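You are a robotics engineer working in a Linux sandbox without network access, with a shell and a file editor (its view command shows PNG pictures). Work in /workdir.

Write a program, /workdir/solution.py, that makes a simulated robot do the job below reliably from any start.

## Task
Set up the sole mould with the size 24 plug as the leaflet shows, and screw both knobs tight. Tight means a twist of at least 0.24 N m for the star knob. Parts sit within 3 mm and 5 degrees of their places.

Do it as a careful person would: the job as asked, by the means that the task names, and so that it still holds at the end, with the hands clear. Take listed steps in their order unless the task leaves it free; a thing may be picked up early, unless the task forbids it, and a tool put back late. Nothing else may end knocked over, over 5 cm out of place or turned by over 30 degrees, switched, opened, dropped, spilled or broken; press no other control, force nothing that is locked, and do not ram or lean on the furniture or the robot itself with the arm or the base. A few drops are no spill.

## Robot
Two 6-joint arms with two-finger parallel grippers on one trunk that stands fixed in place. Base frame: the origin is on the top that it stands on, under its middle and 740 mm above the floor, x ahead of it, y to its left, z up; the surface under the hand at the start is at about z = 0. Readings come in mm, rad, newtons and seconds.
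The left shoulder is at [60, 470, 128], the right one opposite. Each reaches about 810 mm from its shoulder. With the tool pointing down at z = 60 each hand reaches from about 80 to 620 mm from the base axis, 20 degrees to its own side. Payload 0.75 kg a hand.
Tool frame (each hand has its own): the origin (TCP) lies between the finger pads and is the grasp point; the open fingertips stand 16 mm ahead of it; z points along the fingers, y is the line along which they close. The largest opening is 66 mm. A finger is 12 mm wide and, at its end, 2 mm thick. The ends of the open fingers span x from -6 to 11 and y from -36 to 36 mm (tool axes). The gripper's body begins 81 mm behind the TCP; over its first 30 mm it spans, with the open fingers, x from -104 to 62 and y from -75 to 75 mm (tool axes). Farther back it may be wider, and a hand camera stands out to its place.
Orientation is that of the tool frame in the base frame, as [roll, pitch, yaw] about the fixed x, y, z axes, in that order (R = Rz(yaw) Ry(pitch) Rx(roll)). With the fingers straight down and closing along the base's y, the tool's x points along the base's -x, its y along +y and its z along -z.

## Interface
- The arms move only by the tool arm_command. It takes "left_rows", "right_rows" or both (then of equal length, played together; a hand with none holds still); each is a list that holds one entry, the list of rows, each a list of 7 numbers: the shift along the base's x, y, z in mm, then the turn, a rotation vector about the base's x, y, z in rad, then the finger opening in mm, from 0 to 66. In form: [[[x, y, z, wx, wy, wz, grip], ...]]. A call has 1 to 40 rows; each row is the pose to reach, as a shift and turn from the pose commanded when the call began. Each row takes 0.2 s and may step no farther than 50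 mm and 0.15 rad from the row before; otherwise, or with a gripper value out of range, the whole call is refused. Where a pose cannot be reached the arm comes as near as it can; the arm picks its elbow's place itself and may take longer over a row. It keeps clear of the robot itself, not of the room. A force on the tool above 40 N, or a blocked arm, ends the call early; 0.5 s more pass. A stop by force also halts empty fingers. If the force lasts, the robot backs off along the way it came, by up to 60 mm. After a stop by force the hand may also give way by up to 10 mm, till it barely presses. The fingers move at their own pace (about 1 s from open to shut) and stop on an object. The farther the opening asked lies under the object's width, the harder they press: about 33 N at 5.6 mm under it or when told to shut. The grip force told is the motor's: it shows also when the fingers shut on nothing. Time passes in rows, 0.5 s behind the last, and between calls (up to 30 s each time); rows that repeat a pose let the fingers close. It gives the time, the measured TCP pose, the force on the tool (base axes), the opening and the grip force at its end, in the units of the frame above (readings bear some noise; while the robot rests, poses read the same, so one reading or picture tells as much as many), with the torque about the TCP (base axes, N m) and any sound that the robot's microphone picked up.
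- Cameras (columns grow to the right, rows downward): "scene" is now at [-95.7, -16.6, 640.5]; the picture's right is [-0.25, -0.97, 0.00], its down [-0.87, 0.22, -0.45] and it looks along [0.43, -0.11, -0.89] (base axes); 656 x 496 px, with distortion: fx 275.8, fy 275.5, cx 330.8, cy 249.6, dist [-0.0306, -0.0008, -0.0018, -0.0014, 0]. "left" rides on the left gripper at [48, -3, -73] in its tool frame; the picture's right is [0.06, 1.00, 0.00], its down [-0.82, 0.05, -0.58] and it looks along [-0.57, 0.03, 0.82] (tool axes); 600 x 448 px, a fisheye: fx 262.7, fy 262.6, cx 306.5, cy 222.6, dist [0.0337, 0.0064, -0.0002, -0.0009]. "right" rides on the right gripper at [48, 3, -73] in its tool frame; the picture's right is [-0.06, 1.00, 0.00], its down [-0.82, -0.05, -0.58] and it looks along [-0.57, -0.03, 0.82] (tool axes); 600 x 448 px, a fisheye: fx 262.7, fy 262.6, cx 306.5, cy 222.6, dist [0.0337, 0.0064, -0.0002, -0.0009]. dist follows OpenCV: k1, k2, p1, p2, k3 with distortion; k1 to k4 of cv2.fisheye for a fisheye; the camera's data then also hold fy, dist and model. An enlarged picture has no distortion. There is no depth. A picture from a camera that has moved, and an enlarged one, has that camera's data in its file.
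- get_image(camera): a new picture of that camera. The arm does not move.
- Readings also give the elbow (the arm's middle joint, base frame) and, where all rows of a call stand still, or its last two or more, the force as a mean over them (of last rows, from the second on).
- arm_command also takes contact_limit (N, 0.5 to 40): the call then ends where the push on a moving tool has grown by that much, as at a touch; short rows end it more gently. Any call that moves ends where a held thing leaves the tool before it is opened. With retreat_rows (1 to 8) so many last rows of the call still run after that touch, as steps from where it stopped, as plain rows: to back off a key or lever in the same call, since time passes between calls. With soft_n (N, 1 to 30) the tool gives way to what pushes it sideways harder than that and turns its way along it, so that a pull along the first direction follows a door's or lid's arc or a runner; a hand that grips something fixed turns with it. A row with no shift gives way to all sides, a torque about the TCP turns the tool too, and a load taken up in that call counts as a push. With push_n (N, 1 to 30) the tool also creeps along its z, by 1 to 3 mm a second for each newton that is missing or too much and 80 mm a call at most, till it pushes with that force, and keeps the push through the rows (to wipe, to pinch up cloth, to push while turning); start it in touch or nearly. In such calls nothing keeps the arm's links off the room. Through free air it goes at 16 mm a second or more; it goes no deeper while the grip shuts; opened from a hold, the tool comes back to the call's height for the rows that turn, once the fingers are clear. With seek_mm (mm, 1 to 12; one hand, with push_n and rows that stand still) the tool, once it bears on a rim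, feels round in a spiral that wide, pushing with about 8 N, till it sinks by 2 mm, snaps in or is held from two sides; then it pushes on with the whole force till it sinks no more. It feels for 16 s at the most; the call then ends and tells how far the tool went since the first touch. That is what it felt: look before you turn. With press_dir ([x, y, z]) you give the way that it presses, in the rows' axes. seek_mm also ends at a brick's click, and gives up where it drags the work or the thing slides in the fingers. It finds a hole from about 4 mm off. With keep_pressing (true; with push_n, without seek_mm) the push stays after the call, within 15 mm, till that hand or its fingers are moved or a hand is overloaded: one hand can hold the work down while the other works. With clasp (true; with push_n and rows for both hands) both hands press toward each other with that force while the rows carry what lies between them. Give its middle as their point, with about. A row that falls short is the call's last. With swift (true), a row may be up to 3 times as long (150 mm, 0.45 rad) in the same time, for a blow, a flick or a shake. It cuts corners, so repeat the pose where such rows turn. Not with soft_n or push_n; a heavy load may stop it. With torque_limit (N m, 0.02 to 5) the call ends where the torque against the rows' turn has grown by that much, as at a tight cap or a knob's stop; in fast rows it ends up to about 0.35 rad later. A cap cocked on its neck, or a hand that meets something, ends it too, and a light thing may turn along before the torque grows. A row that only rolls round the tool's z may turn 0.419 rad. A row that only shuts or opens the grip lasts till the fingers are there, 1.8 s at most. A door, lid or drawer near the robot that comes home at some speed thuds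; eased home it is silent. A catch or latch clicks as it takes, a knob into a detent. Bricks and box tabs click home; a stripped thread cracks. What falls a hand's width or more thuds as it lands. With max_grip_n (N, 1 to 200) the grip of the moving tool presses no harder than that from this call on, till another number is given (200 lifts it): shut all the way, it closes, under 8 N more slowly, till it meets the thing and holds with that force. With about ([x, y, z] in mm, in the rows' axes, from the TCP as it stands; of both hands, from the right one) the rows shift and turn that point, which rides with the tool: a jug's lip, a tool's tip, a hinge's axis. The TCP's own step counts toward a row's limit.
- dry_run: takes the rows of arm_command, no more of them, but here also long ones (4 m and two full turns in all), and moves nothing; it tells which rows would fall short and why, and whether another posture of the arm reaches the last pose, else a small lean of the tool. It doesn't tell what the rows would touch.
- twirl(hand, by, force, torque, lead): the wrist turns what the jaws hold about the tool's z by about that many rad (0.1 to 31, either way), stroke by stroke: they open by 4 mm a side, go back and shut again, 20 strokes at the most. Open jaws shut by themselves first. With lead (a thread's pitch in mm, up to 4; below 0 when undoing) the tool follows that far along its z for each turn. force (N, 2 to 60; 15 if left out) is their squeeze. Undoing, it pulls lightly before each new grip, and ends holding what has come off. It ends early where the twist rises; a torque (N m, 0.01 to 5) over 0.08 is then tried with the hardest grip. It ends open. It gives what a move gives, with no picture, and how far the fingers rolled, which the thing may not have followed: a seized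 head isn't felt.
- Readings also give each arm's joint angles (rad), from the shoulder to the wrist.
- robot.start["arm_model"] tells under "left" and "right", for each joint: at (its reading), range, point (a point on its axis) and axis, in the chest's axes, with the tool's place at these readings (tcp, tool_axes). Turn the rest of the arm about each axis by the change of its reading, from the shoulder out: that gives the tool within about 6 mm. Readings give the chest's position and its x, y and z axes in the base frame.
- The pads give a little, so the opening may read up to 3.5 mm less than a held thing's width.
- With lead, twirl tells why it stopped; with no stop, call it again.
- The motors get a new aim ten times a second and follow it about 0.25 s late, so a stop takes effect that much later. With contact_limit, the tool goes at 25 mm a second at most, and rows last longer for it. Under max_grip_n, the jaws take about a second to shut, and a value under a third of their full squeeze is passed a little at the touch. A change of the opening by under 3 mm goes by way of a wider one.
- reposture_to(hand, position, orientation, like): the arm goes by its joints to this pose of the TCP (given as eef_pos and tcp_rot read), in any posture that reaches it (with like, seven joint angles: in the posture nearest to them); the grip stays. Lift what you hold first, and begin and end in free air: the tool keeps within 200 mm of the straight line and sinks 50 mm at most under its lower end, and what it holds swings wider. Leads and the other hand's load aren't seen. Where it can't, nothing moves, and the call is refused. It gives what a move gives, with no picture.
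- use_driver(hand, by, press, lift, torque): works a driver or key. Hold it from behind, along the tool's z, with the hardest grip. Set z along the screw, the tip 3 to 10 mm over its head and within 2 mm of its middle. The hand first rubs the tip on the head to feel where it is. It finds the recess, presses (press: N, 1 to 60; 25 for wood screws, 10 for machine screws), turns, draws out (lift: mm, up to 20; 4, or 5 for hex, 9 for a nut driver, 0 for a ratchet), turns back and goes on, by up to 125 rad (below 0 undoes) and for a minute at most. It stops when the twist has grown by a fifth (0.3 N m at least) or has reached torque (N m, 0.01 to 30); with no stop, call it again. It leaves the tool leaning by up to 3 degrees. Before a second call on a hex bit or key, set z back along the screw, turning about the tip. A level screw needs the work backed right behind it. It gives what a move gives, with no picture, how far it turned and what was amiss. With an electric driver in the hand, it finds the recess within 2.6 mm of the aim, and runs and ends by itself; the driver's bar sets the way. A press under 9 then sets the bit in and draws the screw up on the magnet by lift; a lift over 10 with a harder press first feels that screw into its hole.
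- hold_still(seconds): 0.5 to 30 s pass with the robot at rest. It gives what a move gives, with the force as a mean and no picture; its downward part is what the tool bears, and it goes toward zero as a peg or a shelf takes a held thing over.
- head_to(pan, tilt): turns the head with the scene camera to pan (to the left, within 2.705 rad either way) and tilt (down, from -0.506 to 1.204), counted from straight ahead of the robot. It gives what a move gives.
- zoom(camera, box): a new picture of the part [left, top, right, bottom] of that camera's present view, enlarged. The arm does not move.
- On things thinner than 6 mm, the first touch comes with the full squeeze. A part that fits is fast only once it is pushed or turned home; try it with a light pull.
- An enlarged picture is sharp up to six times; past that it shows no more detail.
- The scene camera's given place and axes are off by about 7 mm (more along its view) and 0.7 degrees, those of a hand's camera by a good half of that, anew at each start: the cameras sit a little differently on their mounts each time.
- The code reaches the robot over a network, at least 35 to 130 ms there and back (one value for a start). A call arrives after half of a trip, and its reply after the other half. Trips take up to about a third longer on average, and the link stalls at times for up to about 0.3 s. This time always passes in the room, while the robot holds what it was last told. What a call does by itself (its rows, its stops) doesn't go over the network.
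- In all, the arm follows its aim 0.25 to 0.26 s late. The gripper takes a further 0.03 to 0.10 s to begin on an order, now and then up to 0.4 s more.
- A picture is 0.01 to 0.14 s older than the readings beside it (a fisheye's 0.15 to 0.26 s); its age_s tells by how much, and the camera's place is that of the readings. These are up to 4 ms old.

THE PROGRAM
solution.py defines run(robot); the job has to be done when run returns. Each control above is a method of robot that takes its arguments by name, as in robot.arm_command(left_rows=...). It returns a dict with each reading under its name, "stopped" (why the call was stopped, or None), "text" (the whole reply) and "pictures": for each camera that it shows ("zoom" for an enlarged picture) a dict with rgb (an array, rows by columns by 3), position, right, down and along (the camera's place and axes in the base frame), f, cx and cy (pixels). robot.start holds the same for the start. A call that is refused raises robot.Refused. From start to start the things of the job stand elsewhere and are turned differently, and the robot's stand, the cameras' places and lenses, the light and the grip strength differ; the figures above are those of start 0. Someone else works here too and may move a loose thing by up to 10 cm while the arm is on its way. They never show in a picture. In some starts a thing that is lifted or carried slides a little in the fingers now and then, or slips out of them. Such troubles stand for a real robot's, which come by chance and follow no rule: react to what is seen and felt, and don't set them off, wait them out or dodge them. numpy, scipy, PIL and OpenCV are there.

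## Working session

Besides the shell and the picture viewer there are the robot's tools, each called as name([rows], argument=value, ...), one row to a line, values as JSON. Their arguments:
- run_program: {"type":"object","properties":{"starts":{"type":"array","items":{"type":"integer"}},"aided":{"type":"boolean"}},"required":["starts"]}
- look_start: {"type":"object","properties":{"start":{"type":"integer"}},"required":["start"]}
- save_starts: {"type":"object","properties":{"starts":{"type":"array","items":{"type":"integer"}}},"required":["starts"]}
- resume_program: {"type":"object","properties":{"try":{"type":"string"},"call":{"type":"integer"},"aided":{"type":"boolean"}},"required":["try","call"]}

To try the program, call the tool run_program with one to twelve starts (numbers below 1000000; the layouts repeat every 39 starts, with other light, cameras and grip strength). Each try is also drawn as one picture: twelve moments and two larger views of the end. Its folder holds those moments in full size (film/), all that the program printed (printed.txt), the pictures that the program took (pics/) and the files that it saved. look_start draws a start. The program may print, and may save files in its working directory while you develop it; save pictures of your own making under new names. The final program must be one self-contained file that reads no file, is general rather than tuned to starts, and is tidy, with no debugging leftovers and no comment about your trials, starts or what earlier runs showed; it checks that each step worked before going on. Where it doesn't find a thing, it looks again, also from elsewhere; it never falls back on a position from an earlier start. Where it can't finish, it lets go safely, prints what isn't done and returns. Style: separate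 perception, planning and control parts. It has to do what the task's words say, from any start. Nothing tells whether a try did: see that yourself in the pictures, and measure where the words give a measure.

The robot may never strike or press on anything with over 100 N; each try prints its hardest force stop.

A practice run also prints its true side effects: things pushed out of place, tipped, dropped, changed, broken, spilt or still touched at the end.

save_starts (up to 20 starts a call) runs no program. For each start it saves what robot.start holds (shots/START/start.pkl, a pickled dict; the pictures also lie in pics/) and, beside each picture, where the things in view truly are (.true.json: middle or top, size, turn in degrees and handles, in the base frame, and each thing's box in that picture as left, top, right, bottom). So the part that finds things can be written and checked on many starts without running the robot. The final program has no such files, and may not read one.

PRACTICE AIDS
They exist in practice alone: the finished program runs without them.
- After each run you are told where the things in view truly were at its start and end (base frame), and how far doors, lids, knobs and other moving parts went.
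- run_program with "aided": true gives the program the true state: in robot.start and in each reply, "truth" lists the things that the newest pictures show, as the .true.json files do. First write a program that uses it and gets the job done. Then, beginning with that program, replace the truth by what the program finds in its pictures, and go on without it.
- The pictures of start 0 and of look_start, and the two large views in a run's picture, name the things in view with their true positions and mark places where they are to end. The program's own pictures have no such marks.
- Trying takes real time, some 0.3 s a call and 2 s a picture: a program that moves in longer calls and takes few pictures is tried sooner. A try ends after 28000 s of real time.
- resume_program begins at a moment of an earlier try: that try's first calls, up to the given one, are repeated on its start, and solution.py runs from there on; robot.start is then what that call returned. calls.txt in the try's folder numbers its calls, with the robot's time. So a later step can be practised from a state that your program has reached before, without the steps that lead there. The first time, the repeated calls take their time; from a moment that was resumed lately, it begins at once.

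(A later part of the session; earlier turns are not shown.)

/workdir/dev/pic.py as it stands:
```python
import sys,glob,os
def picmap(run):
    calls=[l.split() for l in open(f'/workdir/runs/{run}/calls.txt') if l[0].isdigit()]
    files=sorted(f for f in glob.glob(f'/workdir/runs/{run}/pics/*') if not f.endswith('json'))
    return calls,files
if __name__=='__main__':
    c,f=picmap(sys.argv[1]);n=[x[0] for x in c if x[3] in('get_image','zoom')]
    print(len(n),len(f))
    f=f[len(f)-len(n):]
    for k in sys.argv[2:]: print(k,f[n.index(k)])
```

run_program(starts=[51,53,47,32], aided=true)

```text
start 51: the program ran to its end; ended at 803 s after 712 calls; force stops 0; side effects: none; picture: runs/055_start51/film.png
truly, at the start (base frame, mm): heel insert middle [219.0, 134.0, 8.0], turned 13.0 degrees; waist insert middle [487.0, 93.0, 8.0], turned 24.0 degrees; toe insert middle [324.0, 220.0, 8.0], turned -97.0 degrees; size plug middle [223.0, -240.0, 8.0], turned -165.0 degrees; ring plate middle [321.0, 426.0, 7.0], turned 24.0 degrees; top plate middle [449.0, -217.0, 22.0], turned -97.0 degrees; star knob middle [168.0, -294.0, 14.0], turned -172.0 degrees; star knob middle [296.0, -169.0, 14.0], turned -17.0 degrees; size plug middle [310.0, -310.0, 8.0], turned -90.0 degrees; size plug middle [255.0, -280.0, 8.0], turned -90.0 degrees; sealed wax tin middle [645.0, -370.0, 30.0], turned -78.0 degrees
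truly, at the end (base frame, mm): heel insert middle [219.0, 134.0, 8.0], turned 13.0 degrees; waist insert middle [487.0, 93.0, 8.0], turned 24.0 degrees; toe insert middle [324.0, 220.0, 8.0], turned -97.0 degrees; size plug middle [223.0, -240.0, 8.0], turned -165.0 degrees; ring plate middle [383.0, 390.0, 7.0], turned 29.0 degrees; top plate middle [449.0, -217.0, 22.0], turned -97.0 degrees; star knob middle [168.0, -294.0, 14.0], turned -172.0 degrees; star knob middle [296.0, -169.0, 14.0], turned -17.0 degrees; size plug middle [310.0, -310.0, 8.0], turned -90.0 degrees; size plug middle [255.0, -280.0, 8.0], turned -90.0 degrees; mould leaflet middle [634.0, 30.0, 133.0], turned -90.0 degrees
  54 x 2 y -42.6 h 6.2 flip 0 tilt 0 F 20.3 [-1.1 -0.4  0.8] [-1.2 -0.4  0.9]
  98 x 2 y -42.6 h 6.2 flip 1 tilt 0 F 21.2 [-1.4 -0.4  0.9] [-1.5 -0.3  1. ]
 140 x 6 y -42.9 h 6.2 flip 0 tilt 0 F 20.8 [-1.4 -0.6  1.1] [-1.6 -0.6  1.2]
 182 x 6 y -42.9 h 6.2 flip 1 tilt 0 F 21.1 [-1.7 -0.4  1.1] [-1.8 -0.4  1.1]
 224 x -1 y -42.4 h 6.2 flip 0 tilt 0 F 21.3 [-1.4  3.1  1.8] [-1.5  3.3  1.8]
 266 x -1 y -42.4 h 6.2 flip 1 tilt 0 F 20.9 [-1.7  0.5  1.2] [-1.7  0.6  1.3]
 308 x 2 y 40.9 h 6.2 flip 0 tilt 0 F 20.9 [ 0.9 -1.  -0.9] [ 1. -1. -1.]
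 352 x 2 y 40.9 h 6.2 flip 1 tilt 0 F 21.0 [ 1.  -0.5 -1. ] [ 1.1 -0.5 -1.1]
 394 x 6 y 41.3 h 6.2 flip 0 tilt 0 F 21.3 [ 1.2 -0.6 -1.2] [ 1.3 -0.6 -1.2]
 436 x 6 y 41.3 h 6.2 flip 1 tilt 0 F 20.8 [ 0.7 -0.6 -0.7] [ 0.8 -0.6 -0.8]
 480 x -2 y 40.6 h 6.2 flip 0 tilt 0 F 21.0 [ 0.6 -0.8 -0.5] [ 0.7 -0.8 -0.5]
 522 x -2 y 40.6 h 6.2 flip 1 tilt 0.15 F 21.0 [-0.2  0.1 -0.2] [-0.1  0.1 -0.3]
 564 x -4 y -42.2 h 2.0 flip 0 tilt 0 F 20.8 [-1.   9.3  4.3] [-1.   9.5  4.3]
 608 x -4 y -42.2 h 2.0 flip 1 tilt 0 F 21.3 [-1.   0.9  1. ] [-1.1  1.   1. ]
 650 x 2 y -42.6 h 2.0 flip 0 tilt 0 F 21.0 [-0.7 -0.6  0.5] [-0.7 -0.6  0.6]
 692 x 2 y -42.6 h 2.0 flip 1 tilt 0 F 20.7 [-1.1 -0.3  0.9] [-1.1 -0.3  0.9]

start 53: the program ran to its end; ended at 818 s after 701 calls; force stops 0; side effects: none; picture: runs/055_start53/film.png
truly, at the start (base frame, mm): heel insert middle [60.0, 103.0, 8.0], turned -180.0 degrees; waist insert middle [247.0, 56.0, 8.0], turned 121.0 degrees; toe insert middle [338.0, 342.0, 8.0], turned -118.0 degrees; size plug middle [242.0, -197.0, 8.0], turned 32.0 degrees; ring plate middle [406.0, 186.0, 7.0], turned 175.0 degrees; top plate middle [437.0, -363.0, 22.0], turned 82.0 degrees; star knob middle [222.0, -76.0, 14.0], turned -34.0 degrees; star knob middle [120.0, -323.0, 14.0], turned -61.0 degrees; size plug middle [310.0, -410.0, 8.0], turned -90.0 degrees; size plug middle [255.0, -380.0, 8.0], turned -90.0 degrees; sealed wax tin middle [645.0, -470.0, 30.0], turned -78.0 degrees
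truly, at the end (base frame, mm): heel insert middle [60.0, 103.0, 8.0], turned -180.0 degrees; waist insert middle [247.0, 56.0, 8.0], turned 121.0 degrees; toe insert middle [338.0, 342.0, 8.0], turned -118.0 degrees; size plug middle [242.0, -197.0, 8.0], turned 32.0 degrees; ring plate middle [434.0, 186.0, 7.0], turned -175.0 degrees; top plate middle [437.0, -363.0, 22.0], turned 82.0 degrees; star knob middle [222.0, -76.0, 14.0], turned -34.0 degrees; star knob middle [120.0, -323.0, 14.0], turned -61.0 degrees; size plug middle [310.0, -410.0, 8.0], turned -90.0 degrees; size plug middle [255.0, -380.0, 8.0], turned -90.0 degrees; mould leaflet middle [634.0, -70.0, 133.0], turned -90.0 degrees; sealed wax tin middle [645.0, -470.0, 30.0], turned -78.0 degrees
  51 x 2 y -42.6 h 6.2 flip 0 the left arm was stopped: stopped in row 5 (left hand): the held thing
  91 x 2 y -42.6 h 6.2 flip 1 tilt 0 F 20.4 [-1.3  0.5  1.1] [-1.4  0.5  1.2]
 133 x 6 y -42.9 h 6.2 flip 0 tilt 0 F 21.0 [-1.2  0.3  1.1] [-1.5  0.3  1.2]
 175 x 6 y -42.9 h 6.2 flip 1 tilt 0 F 21.1 [-1.9  0.6  1.3] [-2.2  0.6  1.4]
 217 x -1 y -42.4 h 6.2 flip 0 tilt 0 F 21.1 [-1.1  0.6  1.1] [-1.3  0.6  1.2]
 259 x -1 y -42.4 h 6.2 flip 1 tilt 0 F 20.9 [-1.7  0.6  1.3] [-1.9  0.7  1.4]
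 301 x 2 y 40.9 h 6.2 flip 0 tilt 0 F 20.8 [ 0.9  0.4 -0.9] [ 1.   0.4 -1. ]
 343 x 2 y 40.9 h 6.2 flip 1 tilt 0 F 21.3 [ 0.6  0.3 -0.8] [ 0.7  0.3 -0.9]
 387 x 6 y 41.3 h 6.2 flip 0 tilt 0 F 20.3 [ 1.   0.4 -0.9] [ 1.2  0.4 -1. ]
 429 x 6 y 41.3 h 6.2 flip 1 tilt 0 F 20.8 [ 0.3  0.6 -0.6] [ 0.3  0.6 -0.7]
 471 x -2 y 40.6 h 6.2 flip 0 tilt 0 F 20.8 [ 0.3 -0.  -0.4] [ 0.4  0.  -0.4]
 513 x -2 y 40.6 h 6.2 flip 1 tilt 0 F 20.8 [ 0.4  0.8 -0.7] [ 0.5  0.8 -0.7]
 555 x -4 y -42.2 h 2.0 flip 0 tilt 0 F 20.8 [-0.2  0.7  0.8] [-0.4  0.7  0.9]
 597 x -4 y -42.2 h 2.0 flip 1 tilt 0 F 20.6 [-0.7  0.6  0.8] [-0.8  0.7  0.9]
 639 x 2 y -42.6 h 2.0 flip 0 tilt 0 F 21.3 [-0.4  0.5  0.8] [-0.6  0.5  0.8]
 681 x 2 y -42.6 h 2.0 flip 1 tilt 0 F 20.5 [-0.8  0.8  0.8] [-0.9  0.8  0.8]

start 47: the program ran to its end; ended at 532 s after 496 calls; force stops 0; side effects: none; picture: runs/055_start47/film.png
truly, at the start (base frame, mm): heel insert middle [197.0, -150.0, 8.0], turned 30.0 degrees; waist insert middle [467.0, 119.0, 8.0], turned 39.0 degrees; toe insert middle [105.0, 150.0, 8.0], turned 157.0 degrees; size plug middle [106.0, -281.0, 8.0], turned -7.0 degrees; ring plate middle [356.0, 338.0, 7.0], turned -32.0 degrees; top plate middle [337.0, -535.0, 22.0], turned -158.0 degrees; star knob middle [228.0, -18.0, 14.0], turned -13.0 degrees; star knob middle [435.0, -227.0, 14.0], turned 80.0 degrees; mould leaflet middle [620.0, -8.0, 133.0], turned -89.0 degrees; size plug middle [255.0, -380.0, 8.0], turned -90.0 degrees; size plug middle [310.0, -410.0, 8.0], turned -90.0 degrees
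truly, at the end (base frame, mm): heel insert middle [197.0, -150.0, 8.0], turned 30.0 degrees; waist insert middle [467.0, 119.0, 8.0], turned 39.0 degrees; toe insert middle [105.0, 150.0, 8.0], turned 157.0 degrees; size plug middle [106.0, -281.0, 8.0], turned -7.0 degrees; ring plate middle [372.0, 336.0, 7.0], turned -36.0 degrees; top plate middle [337.0, -535.0, 22.0], turned -158.0 degrees; star knob middle [228.0, -18.0, 14.0], turned -13.0 degrees; star knob middle [435.0, -227.0, 14.0], turned 80.0 degrees; size plug middle [310.0, -410.0, 8.0], turned -90.0 degrees; size plug middle [255.0, -380.0, 8.0], turned -90.0 degrees; mould leaflet middle [620.0, -8.0, 133.0], turned -89.0 degrees; sealed wax tin middle [645.0, -470.0, 30.0], turned -78.0 degrees
  54 x 2 y -42.6 h 6.2 flip 0 tilt 0 F 23.8 [-0.7 -0.6  0.8] [-0.7 -0.7  0.8]
  95 x 6 y -42.9 h 6.2 flip 0 tilt 0 F 22.7 [-0.8 -0.8  0.7] [-0.8 -0.8  0.8]
 136 x -1 y -42.4 h 6.2 flip 0 tilt 0 F 22.8 [-1.1 -0.8  0.9] [-1.2 -0.7  0.9]
 177 x 2 y 40.9 h 6.2 flip 0 tilt 0 F 22.9 [ 1.8 -0.5 -1.3] [ 2.1 -0.5 -1.4]
 219 x 2 y 40.9 h 6.2 flip 1 tilt 0 F 22.9 [ 0.5 -0.1 -0.6] [ 0.5 -0.  -0.7]
 261 x 6 y 41.3 h 6.2 flip 0 tilt 0 F 23.2 [ 1.5 -0.7 -1.1] [ 1.6 -0.7 -1.2]
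 303 x 6 y 41.3 h 6.2 flip 1 tilt 0.3 F 22.8 [-0.1 -0.6 -0.3] [ 0.  -0.5 -0.4]
 347 x -2 y 40.6 h 6.2 flip 0 tilt 0 F 23.2 [ 0.3 -0.3 -0.2] [ 0.4 -0.3 -0.2]
 389 x -2 y 40.6 h 6.2 flip 1 tilt 0.3 F 22.7 [ 0.1 -0.3  0. ] [ 0.2 -0.2 -0. ]
 433 x -4 y -42.2 h 2.0 flip 0 tilt 0 F 23.4 [-0.3 -0.5  0.5] [-0.4 -0.4  0.5]
 474 x 2 y -42.6 h 2.0 flip 0 tilt 0 F 23.1 [-0.2 -0.5  0.6] [-0.3 -0.5  0.6]

start 32: the program ran to its end; ended at 740 s after 663 calls; force stops 0; side effects: none; picture: runs/055_start32/film.png
truly, at the start (base frame, mm): heel insert middle [348.0, 159.0, 8.0], turned 51.0 degrees; waist insert middle [129.0, -149.0, 8.0], turned 12.0 degrees; toe insert middle [69.0, 287.0, 8.0], turned 89.0 degrees; size plug middle [9.0, -264.0, 8.0], turned 11.0 degrees; ring plate middle [404.0, 349.0, 7.0], turned -155.0 degrees; top plate middle [342.0, -417.0, 22.0], turned -100.0 degrees; star knob middle [294.0, -206.0, 14.0], turned -26.0 degrees; star knob middle [224.0, -272.0, 14.0], turned -128.0 degrees; sealed wax tin middle [545.0, -420.0, 30.0], turned -78.0 degrees; size plug middle [210.0, -360.0, 8.0], turned -90.0 degrees; size plug middle [155.0, -330.0, 8.0], turned -90.0 degrees; mould leaflet middle [534.0, -20.0, 133.0], turned -90.0 degrees
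truly, at the end (base frame, mm): heel insert middle [348.0, 159.0, 8.0], turned 51.0 degrees; waist insert middle [129.0, -149.0, 8.0], turned 12.0 degrees; toe insert middle [69.0, 287.0, 8.0], turned 89.0 degrees; size plug middle [9.0, -264.0, 8.0], turned 11.0 degrees; ring plate middle [453.0, 298.0, 7.0], turned -159.0 degrees; top plate middle [342.0, -417.0, 22.0], turned -100.0 degrees; star knob middle [294.0, -206.0, 14.0], turned -26.0 degrees; star knob middle [224.0, -272.0, 14.0], turned -128.0 degrees; size plug middle [210.0, -360.0, 8.0], turned -90.0 degrees; size plug middle [155.0, -330.0, 8.0], turned -90.0 degrees; mould leaflet middle [534.0, -20.0, 133.0], turned -90.0 degrees; sealed wax tin middle [545.0, -420.0, 30.0], turned -78.0 degrees
  54 x 2 y -42.6 h 6.2 flip 0 tilt 0 F 20.2 [-0.7  0.6  0.8] [-0.9  0.6  0.9]
  96 x 2 y -42.6 h 6.2 flip 1 tilt 0 F 20.1 [-1.1  0.5  0.9] [-1.2  0.5  1. ]
 138 x 6 y -42.9 h 6.2 flip 0 tilt 0 F 19.7 [-0.9  0.2  0.8] [-1.1  0.1  0.9]
 180 x 6 y -42.9 h 6.2 flip 1 the ring plate has slipped
 219 x -1 y -42.4 h 6.2 flip 0 tilt 0 F 19.6 [-1.   0.6  0.9] [-1.2  0.7  1. ]
 261 x -1 y -42.4 h 6.2 flip 1 tilt 0 F 19.5 [-1.3  0.4  1.1] [-1.5  0.4  1.1]
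 303 x 2 y 40.9 h 6.2 flip 0 tilt 0 F 20.3 [ 0.7  0.4 -0.7] [ 0.9  0.4 -0.7]
 348 x 2 y 40.9 h 6.2 flip 1 tilt 0 F 20.4 [ 0.2  0.6 -0.4] [ 0.3  0.7 -0.5]
 395 x 6 y 41.3 h 6.2 flip 0 tilt 0 F 20.2 [ 0.7  0.4 -0.7] [ 0.8  0.4 -0.7]
 440 x 6 y 41.3 h 6.2 flip 1 tilt 0 F 19.8 [ 0.4  0.5 -0.6] [ 0.5  0.5 -0.7]
 481 x -2 y 40.6 h 6.2 flip 0 the ring plate has slipped
 521 x -4 y -42.2 h 2.0 flip 0 tilt 0 F 19.9 [-0.2  0.4  0.5] [-0.2  0.4  0.6]
 563 x -4 y -42.2 h 2.0 flip 1 tilt 0 F 20.2 [-0.6  0.7  0.6] [-0.7  0.8  0.6]
 603 x 2 y -42.6 h 2.0 flip 0 tilt 0 F 19.8 [-0.2  0.2  0.5] [-0.3  0.2  0.6]
 645 x 2 y -42.6 h 2.0 flip 1 tilt 0 F 20.4 [-0.6  1.   0.8] [-0.7  1.   0.9]
```

```bash
cd /workdir; grep -h "mount r" runs/053_start38/log.txt runs/054_start48/log.txt; python3 dev/pic.py 053_start38 $(grep -h "mount r" runs/053_start38/log.txt | awk '{print $1}'); python3 dev/pic.py 054_start48 $(grep -h "mount r" runs/054_start48/log.txt | awk '{print $1}'); python3 dev/pic.py 054_start49 $(grep -h "mount r" runs/054_start49/log.txt | awk '{print $1}')
```

```text
 160 mount right 0.99 [-1.5  0.4 -2.9]
 153 mount right 0.92 [-0.7  0.4  5.4]
203 206
160 /workdir/runs/053_start38/pics/1061_left.png
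194 197
153 /workdir/runs/054_start48/pics/138_left.png
174 177
155 /workdir/runs/054_start49/pics/179_zoom.png
```

```bash
cd /workdir && python3 dev/final.py && wc -l src/* && cat src/50_plan.py
```

```text
unused in edge_points {'eye', 'spacing'}
unused in hides {'eye', 'margin'}
never used set()
undefined set()
2572 lines
    19 src/00_head.py
     2 src/01_debug.py
    84 src/10_geometry.py
    47 src/15_arms.py
   188 src/20_shapes.py
   270 src/30_camera.py
   277 src/33_search.py
    78 src/35_fingers.py
    63 src/38_calibration.py
   304 src/40_scene.py
   105 src/45_eye.py
   366 src/50_plan.py
   248 src/70_hand.py
   551 src/80_job.py
     8 src/90_main.py
  2610 total
# ======================================================================================================
# Planning
# ======================================================================================================

OPEN = 66.0
# The mould is bolted down near a corner of the room; the walls are this far behind it and to its right.
CORNER_FROM_MOULD = np.array([365.0, -600.0])
NEAREST_CORNER = np.array([630.0, -570.0])
FINGERTIP = np.array([2.5, 0.0, 16.0])
TILTS = (0, 0.15, -0.15, 0.3, -0.3, 0.45, -0.45, 0.65, -0.65, 0.85, -0.85)

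# Where a part may be gripped: middle, heading of the closing line, width, height of the fingertips, cost.
GRIPS = {
    "heel": [((6, 0), np.pi / 2, 48.8, 8.5, 0.0), ((0, 0), 0, 46.6, 8.5, 0.6)],
    "toe": [((-14, 0), np.pi / 2, 61.5, 8.5, 0.0)],
    "waist": [((-3, 0), np.pi / 2, 52.0, 8.5, 0.0), ((0, 0), 0, 41.1, 8.5, 0.0)],
    "plug": [((0, 0), k * np.pi / 9, 17.8, 6.0, 0.0) for k in range(9)],
    "ring": [((-4, 40.4), np.pi / 2, 29.0, 6.2, 0.0), ((-4, -42.2), np.pi / 2, 25.5, 6.2, 0.0)],
    "top": [((0, 0), np.pi / 2, 21.0, 24.0, 0.0)],
    "knob": [((0, 0), (k + 0.5) * np.pi / 3, 34.5, 12.0, 0.0) for k in range(3)],
}
GRIP_HEIGHT = {"plug": 7.7, "knob": 19.7}
# How far a fallen plug or knob is swung over, and the tilt at which an insert is left to fall flat.
SWING, LEAN = 1.27, 0.92
CARRY_COST = 7.0
SHOVE = 45.0
# Heights above a part's seat: of the rims that it has to pass, where it is let go, and where it is well clear.
CAVITY_DEPTH = MOULD_TOP - CAVITY_FLOOR
RIMS = {"heel": [CAVITY_DEPTH], "toe": [CAVITY_DEPTH], "waist": [INSERT_HEIGHT, CAVITY_DEPTH], "plug": [INSERT_HEIGHT],
        "ring": [STUD_TOP - MOULD_TOP, INSERT_HEIGHT - CAVITY_DEPTH], "top": [STUD_TOP - SEATS["top"][2, 3], TOP_BOSS],
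        "knob": [STUD_TOP - PLATES_TOP - 1]}
DROP = {"heel": 1.0, "toe": 1.0, "waist": 1.0, "plug": 10.5, "ring": 5.0, "top": -0.5, "knob": 6.0}
# Ways round: how far to rise and to draw the arm in or out, and how far the waist may swing toward the trunk.
DETOURS = ((0, 0, 3), (25, 0, 3), (50, 0, 3), (15, 0, 1.35), (25, 70, 3), (25, 0, 1.15), (50, 70, 3), (50, 0, 0.95),
           (90, 40, 3), (50, 70, 1.1), (50, 160, 3), (100, 70, 0.9), (100, 160, 1.0), (170, 250, 0.8))
RISE = {"ring": 48.0, "top": 40.0}


class Grasp:
    """The tool's pose in a part's frame, and the stance in which that part is set down on the table.

    The tool comes down at entry, and goes on from there.
    """

    def __init__(self, tool, width, cost, stance=np.eye(4), entry=None):
        self.tool, self.entry = tool, tool if entry is None else entry
        self.width, self.cost, self.stance = width, cost, stance
        self.opening = min(OPEN, width + 16) if width else 0.0


def slant(tool):
    return np.pi - tilt_of(tool)


def upright_grasps(kind):
    for (middle, heading, width, height, cost), flip, tilt in product(GRIPS[kind], (0, np.pi), TILTS):
        axes = fingers_down(heading + flip + np.pi / 2) @ about_y(tilt)
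        tip = np.array([*middle, (height if abs(tilt) < 0.5 or height > 10 else 4) + 4.8 * abs(np.sin(tilt))])
        tool = frame(axes, tip - axes @ (FINGERTIP * (0 if kind == "knob" else 1, 1, 1)))
        # The toe is nearly as wide as the jaws open, so they slide on from its tip.
        yield Grasp(tool, width, cost, entry=shifted(tool, (22, 0, 0)) if kind == "toe" else None)


def fallen_grasps(kind, rest):
    """Grasps that carry a fallen plug or knob as it lies, and slanting ones that swing it over till it tips up."""
    pose = resting(kind, rest)
    lines = ([(heading + np.pi / 6, width, GRIP_HEIGHT[kind]) for _, heading, width, _, _ in GRIPS[kind]] if rest > 3
             else [(np.pi / 2, GRIPS[kind][0][2], GRIP_HEIGHT[kind])])
    if rest == np.pi / 2:
        lines.append((0.0, 2 * middle_of(kind)[2], middle_of(kind)[2]))
    for (heading, width, height), flip, tilt in product(lines, (0, np.pi), TILTS):
        axes = fingers_down(heading + flip + np.pi / 2) @ about_y(tilt)
        tip = carry(pose, height * UP) + (2 + RADIUS[kind] / 4) * axes[:, 2]
        tip[2] = max(tip[2], 2.8 + 4.8 * abs(np.sin(tilt)))
        tool = inverse(pose) @ frame(axes, tip - axes @ FINGERTIP)
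        yield Grasp(tool, width, CARRY_COST, pose)
        swung = turn(-np.sign(tilt) * min(SWING, rest) * axes[:, 1]) @ pose[:3, :3]
        if abs(tilt) > 0.5 and tilt_of(swung) < rest - 1.1:
            yield Grasp(tool, width, 0.0, grounded(kind, swung))


def edge_grasps(kind):
    """Grasps across an insert's thickness, which set it down leaning so that it falls flat with its top up."""
    prism = SHAPES[kind][0]
    for heading, flip in product(np.arange(24) * np.pi / 12, (1, -1)):
        out = about_z(heading)[:, 0]
        rim = max(run for run in np.arange(0, 50, 0.5) if prism.depth_at(run * out) > 0)
        axes = np.c_[np.cross(flip * UP, -out), flip * UP, -out]
        tip = middle_of(kind) + (rim - (10.5 if kind == "waist" else 16)) * out
        yield Grasp(frame(axes, tip - axes @ FINGERTIP), INSERT_HEIGHT, 0.0,
                    grounded(kind, about_y(-LEAN) @ about_z(-heading)))


def overturned_grasps(kind):
    """Slanting grasps that swing an overturned insert onto a straight side, and grasps that carry it as it lies."""
    outline = SHAPES[kind][0].loops[0][0]
    for grasp in upright_grasps(kind):
        tool, entry = FLIP @ grasp.tool, FLIP @ grasp.entry
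        swung = turn(1.5 * unit(np.cross(UP, grasp.tool[:3, 2]))) @ FLIP[:3, :3]
        heights = outline @ swung[2, :2]
        if 0.5 < grasp.tool[2, 0] < 0.7 and np.sum(heights < heights.min() + 0.8) > 36:
            yield Grasp(tool, grasp.width, grasp.cost, grounded(kind, swung), entry)
        yield Grasp(tool, grasp.width, CARRY_COST, FLIP, entry)


GRASPS = {(kind, rest): list(fallen_grasps(kind, rest) if rest else upright_grasps(kind))
          for kind in GRIPS for rest in RESTS.get(kind, (0.0,))}
GRASPS.update({(kind, np.pi / 2): [*edge_grasps(kind), *upright_grasps(kind)] for kind in INSERTS})
GRASPS.update({(kind, np.pi): [*overturned_grasps(kind), *edge_grasps(kind)] for kind in INSERTS})


def hand_points(opening):
    """Points on the fingers and on the gripper's body, in the tool's frame."""
    z = np.r_[16, 12, 8, 4, 0, -6, -12, -20, -28, -36, -48, -60, -72]
    at, points = [-72, -36, -12, 16], []
    for level, low, high, outer in zip(z, *(np.interp(z, at, values) for values in (
            [-28, -21, -12.4, -2.3], [26, 17, 13.1, 7.4], [43, 43, 14, 2]))):
        points.append(grid(np.linspace(low, high, 4), np.linspace(0, outer, 2 + int(outer / 9)), [level]))
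    fingers = [finger_points(np.concatenate(points), opening, side) for side in (-1, 1)]
    body = grid(np.linspace(-104, 62, 12), np.linspace(-75, 75, 11), [-81, -111, -150])
    return np.concatenate(fingers + [body, grid([48, 70], [-18, 18], [-60, -75])])


def part_points(kind):
    """Points all over a part's outside."""
    loop = SHAPES[kind][0].loops[0][0][::12]
    return np.concatenate([np.c_[loop * share, np.full(len(loop), height)]
                           for share in (1, 0.85, 0.7, 0.5, 0.25) for height in (0, SHAPES[kind][0].top)])


def clearance(points, things):
    """The least distance of the points from the things, up to 12 mm."""
    least, low, high = 12.0, points.min(0), points.max(0)
    for thing in things:
        if norm(np.clip(thing.place, low, high)[:2] - thing.place[:2]) < RADIUS[thing.kind] + 12:
            local = carry(inverse(thing.pose), points)
            for prism in thing.shape:
                near = local[(local[:, 2] < prism.top + 12) & (local[:, 2] > prism.bottom - 12)]
                if len(near):
                    gaps = np.max([-prism.depth_at(near), near[:, 2] - prism.top, prism.bottom - near[:, 2]], 0)
                    least = min(least, gaps.min())
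    return least


def approach(tool, rise=22.0):
    """The two poses that lead to a place of work: just above it, and farther back along the fingers."""
    near = shifted(tool, rise * unit(UP - tool[2, 1] * tool[:3, 1]))
    return near, shifted(near, -35 * tool[:3, 2])


class Move:
    """One hand carries a thing to a goal, which is its seat or a place on the table on the way there."""

    def __init__(self, cost, thing, hand, grasp, goal, final):
        self.cost, self.thing, self.hand, self.grasp, self.goal, self.final = cost, thing, hand, grasp, goal, final


class Planner:
    RELAY_COST = 1.6
    # Room to spare from the robot's own body, and what it costs to make do with it.
    SPARES = ((9, 0.0), (3, 2.5))

    def __init__(self, scene, hands):
        self.scene, self.hands = scene, hands

    def room(self, points):
        """How far the points keep from the walls, less a margin."""
        corner = self.scene.mould.place[:2] + CORNER_FROM_MOULD if self.scene.all("mould") else NEAREST_CORNER
        return min(corner[0] - points[:, 0].max(), points[:, 1].min() - corner[1]) - 10

    def elbow_room(self, arm, joints):
        """How far the leaning upper arm keeps from the wall, which may stand right beside the robot."""
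        heading = arm.sense * joints[0]
        lean = UPPER_ARM[2] * np.sin(joints[1]) * np.array([[np.cos(heading), np.sin(heading), 0]])
        return self.room(arm.shoulder + lean) - 20

    def strain(self, hand, tool):
        """How awkward a pose is for the arm; infinite where it is out of reach."""
        joints = hand.calibration.rough_joints(tool)
        room = np.minimum(joints - hand.arm.limits[:, 0], hand.arm.limits[:, 1] - joints)
        if joints[2] < 0.48 or room.min() < 0.1 or joints[4] < 0.2 or self.elbow_room(hand.arm, joints) < 0:
            return np.inf
        return 5 * max(0, 1.0 - joints[2]) ** 2 + 2 * max(0, 0.5 - room[5]) + max(0, 0.7 - joints[4])

    def station(self, hand, grasp, thing, pose, seat=False):
        """The cost of having the hand at a thing that lies at pose."""
        tool = shifted(pose, seat * DROP[thing.kind] * UP) @ grasp.tool
        if slant(tool) > (1.0 if not seat else 0.05 if thing.kind == "knob" else 0.5):
            return np.inf
        stages = [tool, *approach(tool if seat else pose @ grasp.entry, RISE.get(thing.kind, 22.0) if seat else 22.0)]
        cost = max(self.strain(hand, stage) for stage in stages)
        if cost == np.inf:
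            return np.inf
        points, others = hand_points(grasp.opening), self.scene.besides(thing) + self.scene.body
        if seat:
            points = points[points[:, 2] < 10]
        placed = [carry(stage, points) for stage in stages + [pose @ grasp.entry] * (not seat)]
        gap = min(min(clearance(where, others), self.room(where)) for where in placed)
        heights = np.min([where[:, 2] for where in placed], 0)
        lowest = heights[points[:, 2] < -20].min()
        if min(gap, lowest - 8, heights.min()) < 0.5:
            return np.inf
        return cost + grasp.cost / 2 + 0.75 * slant(tool) + 0.12 * (12 - min(gap, lowest)) * (not seat or gap < 2.5)

    def allowed(self, hand, grasp, pose, spare):
        """Asks the robot whether the arm keeps clear of its own body there, with some room to spare."""
        for tool in [pose @ grasp.tool, pose @ grasp.entry][:1 + (grasp.entry is not grasp.tool)]:
            body = min(self.scene.body, key=lambda part: norm((part.place - tool[:3, 3])[:2]))
            away = (tool[:3, 3] - body.place) * (1, 1, 0)
            way = [shifted(tool, 100 * (unit(away) + UP)), approach(tool)[1], shifted(tool, -spare * unit(away))]
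            if norm(away) < 220 and not hand.can_reach(way):
                return False
        return True

    def feasible(self, thing, options):
        """Yields those options (cost, hand, grasp, ...) in which the hand gets at a thing, the best first."""
        ranked = [(option[0] + extra, spare, option) for option in options for spare, extra in self.SPARES]
        for cost, spare, option in sorted(ranked, key=lambda entry: entry[0]):
            if cost < np.inf and self.allowed(*option[1:3], thing.pose, spare):
                yield option

    def transfer(self, thing, seats, avoid=()):
        """The best next move that brings a thing toward one of some poses in its seat, or None."""
        picks, places = {}, {}
        for hand in self.hands:
            for grasp in GRASPS[thing.kind, 0]:
                picks[hand, grasp] = self.station(hand, grasp, thing, thing.pose) + avoid.count((hand, grasp))
                places[hand, grasp] = min((self.station(hand, grasp, thing, seat, True), k)
                                          for k, seat in enumerate(seats))
        last = min(places, key=places.get)
        options = [(picks[key] + places[key][0], *key, seats[places[key][1]]) for key in picks]
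        options += [(picks[key] + places[last][0] + self.RELAY_COST, *key, None) for key in picks]
        for cost, hand, grasp, seat in self.feasible(thing, options):
            goal = self.relay_spot(thing, (hand, grasp), last) if seat is None else seat
            if goal is not None:
                return Move(cost, thing, hand, grasp, goal, seat is not None)
        return None

    def righting(self, thing, avoid=()):
        """The best next move that brings a fallen thing toward standing again, or None."""
        grasps = GRASPS[thing.kind, thing.rest]
        swings = [grasp for grasp in grasps if tilt_of(grasp.stance) < thing.rest - 0.5]
        options = [(self.station(*key, thing, thing.pose) + avoid.count(key), *key)
                   for key in product(self.hands, grasps)]
        for cost, hand, grasp in self.feasible(thing, options):
            goal = self.relay_spot(thing, (hand, grasp), (hand, grasp if grasp in swings else swings[0]))
            if goal is not None:
                return Move(cost, thing, hand, grasp, goal, False)
        return None

    def remoteness(self, places, hands):
        """How far places lie from the part of the table where the hands work at ease."""
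        return 3 * np.maximum(0, 190 - norm(places)) + sum(
            np.maximum(0, abs(norm(places - hand.arm.shoulder[:2]) - 400) - 90) ** 2 / 20 for hand in hands)

    def shove(self, thing):
        """The best push with shut fingers that brings a thing which cannot be gripped into the open, or None."""
        others, body = self.scene.besides(thing) + self.scene.body, carry(thing.pose, part_points(thing.kind))
        middle, back, options = thing.middle, inverse(thing.pose), []
        for way in (about_z(k * np.pi / 8)[:, 0] for k in range(16)):
            gaps = [clearance(body + run * way, others) for run in np.linspace(0, SHOVE + 10, 6)]
            if min(gaps[1:]) < min(gaps[0], 4) - 0.5:
                continue
            behind = body[norm(np.cross(body - middle, way)[:, 2:]) < 9]
            start = middle + (min((behind - middle) @ way) - 18) * way
            start[2] = behind[:, 2].min() + 7
            for hand, heading, tilt in product(self.hands, np.arange(8) * np.pi / 4, TILTS[:9]):
                axes = fingers_down(heading) @ about_y(tilt)
                entry = frame(axes, start - axes @ FINGERTIP)
                grasp = Grasp(back @ shifted(entry, (SHOVE + 14) * way), 0.0, 0.0, entry=back @ entry)
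                cost = self.station(hand, grasp, thing, thing.pose) + 0.2 * (12 - gaps[-1])
                if cost < np.inf and clearance(carry(entry, hand_points(0)), [thing]) > 3:
                    options.append((cost + self.remoteness((middle + SHOVE * way)[:2], [hand]) / 150, hand, grasp))
        for cost, hand, grasp in self.feasible(thing, options):
            return Move(cost, thing, hand, grasp, None, False)
        return None

    def over(self, hand, point):
        """The pose, upright and turned about as the hand is now, that has the fingertips' middle at a point."""
        turns = sorted(np.arange(-6, 6) * np.pi / 6, key=abs)
        poses = [frame(axes, point - axes @ FINGERTIP) for axes in (fingers_down(yaw_of(hand.pose) + t) for t in turns)]
        return min(poses, key=lambda pose: self.strain(hand, pose) + abs(hand.joints_for(pose)[5] - hand.joints[5]) / 4)

    def viewpoint(self, thing):
        """A hand, and its pose for a close look at a thing; at one that has fallen, from its top or its bottom."""
        options, summit = [], carry(thing.pose, np.r_[part_points(thing.kind), [thing.shape[-1].top * UP]])[:, 2].max()
        for hand, heading, tilt in product(self.hands, np.arange(12) * np.pi / 6, TILTS[:9]):
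            axes = fingers_down(heading) @ about_y(tilt)
            tool = frame(axes, (*thing.middle[:2], summit + 15) - 55 * axes[:, 2])
            end_on = abs(unit(carry(tool, hand.eye.nominal[:3, 3]) - thing.middle) @ thing.pose[:3, 2])
            options.append((self.strain(hand, tool) + abs(tilt) + 4 * max(0, 0.6 - end_on), hand, tool))
        for cost, hand, tool in sorted(options, key=lambda option: option[0]):
            points = carry(tool, hand_points(OPEN))
            if cost < np.inf and min(clearance(points, self.scene.things + self.scene.body), self.room(points)) > 8:
                if hand.can_reach([shifted(tool, 60 * UP), tool]):
                    return hand, tool
        raise Setback(f"the {thing.kind} is out of sight")

    def relay_spot(self, thing, giver, taker):
        """A free place on the table where one grasp can leave the thing and another can take it up."""
        others = self.scene.besides(thing) + self.scene.body
        stance = giver[1].stance
        outline = carry(stance, part_points(thing.kind))
        outline[:, :2] += (25 if tilt_of(stance) else 14) * unit(outline[:, :2])
        closing = giver[1].tool @ flat(0, 0, np.pi / 2)
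        heading = yaw_of(thing.pose @ closing) - yaw_of(stance @ closing)
        spots = grid(np.arange(130, 480, 25.0), np.arange(-350, 351, 25.0))
        order = self.remoteness(spots, (giver[0], taker[0]))
        order += norm(spots - thing.place[:2]) + norm(spots - self.scene.mould.place[:2]) / 2
        found = []
        for spot in spots[np.argsort(order)]:
            for change in np.arange(-4, 4) * np.pi / 4:
                base = flat(*spot, heading + change)
                pose, points = base @ stance, carry(base, outline)
                if clearance(points, others) < 11:
                    continue
                cost = sum(self.station(hand, grasp, thing, pose) for hand, grasp in (giver, taker))
                if cost < np.inf:
                    found.append((cost + 0.05 * abs(change) + 0.004 * len(found) + 1 - self.scene.bare(points), pose))
            if len(found) > 120:
                break
        for _, pose in sorted(found, key=lambda option: option[0])[:20]:
            if self.allowed(*giver, pose, 15) and self.allowed(*taker, pose, 15):
                return pose
        return None

    def route(self, hand, goal):
        """Joint angles that lead the hand, with what it holds, clear of all things to a pose."""
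        points = hand_points(max(hand.opening, hand.grip))
        if hand.held:
            points = np.r_[points, carry(hand.held.pose, part_points(hand.held.kind))]
        others = self.scene.things + self.scene.body
        ends = [hand.joints, hand.joints_for(goal)]

        def detour(joints, lift, draw, swing):
            """The posture that is higher, nearer to the middle of the arm's range and swung away from the trunk."""
            pose = hand.arm.pose(joints)
            out = (pose[:3, 3] - hand.arm.shoulder) * (1, 1, 0)
            pose = shifted(pose, lift * UP + np.clip(330 - norm(out), -draw, draw) * unit(out))
            nearer = (hand.arm.joints(shifted(pose, -step * unit(out))) for step in range(0, 300, 5))
            result = next((result for result in nearer if result[2] > 0.45), joints.copy())
            result[3::2] = np.clip(joints[3::2] + wrapped(result[3::2] - joints[3::2]), -3, 3)
            result[0] = min(result[0], swing)
            return result

        best = (-np.inf, None)
        for lift, draw, swing in DETOURS:
            path = [ends[0], *(detour(end, lift, draw, swing) for end in ends if lift), ends[1]]
            gaps = []
            for before, after in zip(path, path[1:]):
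                for share in np.linspace(0, 1, 2 + int(abs(after - before) @ (30, 25, 15, 8, 8, 5))):
                    joints = before + share * (after - before)
                    where = carry(hand.calibration.pose(joints), points)
                    gaps.append(min(clearance(where, others), where[:, 2].min() - 40, self.room(where),
                                    self.elbow_room(hand.arm, joints) + 12))
            gap = min(gaps) - min(gaps[0], gaps[-1], 11)
            if gap > best[0] and hand.can_follow(path[1:]):
                best = (gap, path[1:])
            if best[0] > -0.5:
                break
        DEBUG and best[0] < -0.5 and log("  ROUTE tight", best[0])
        if best[1] is None:
            raise Setback(f"the {hand.side} arm finds no way")
        return best[1]
```

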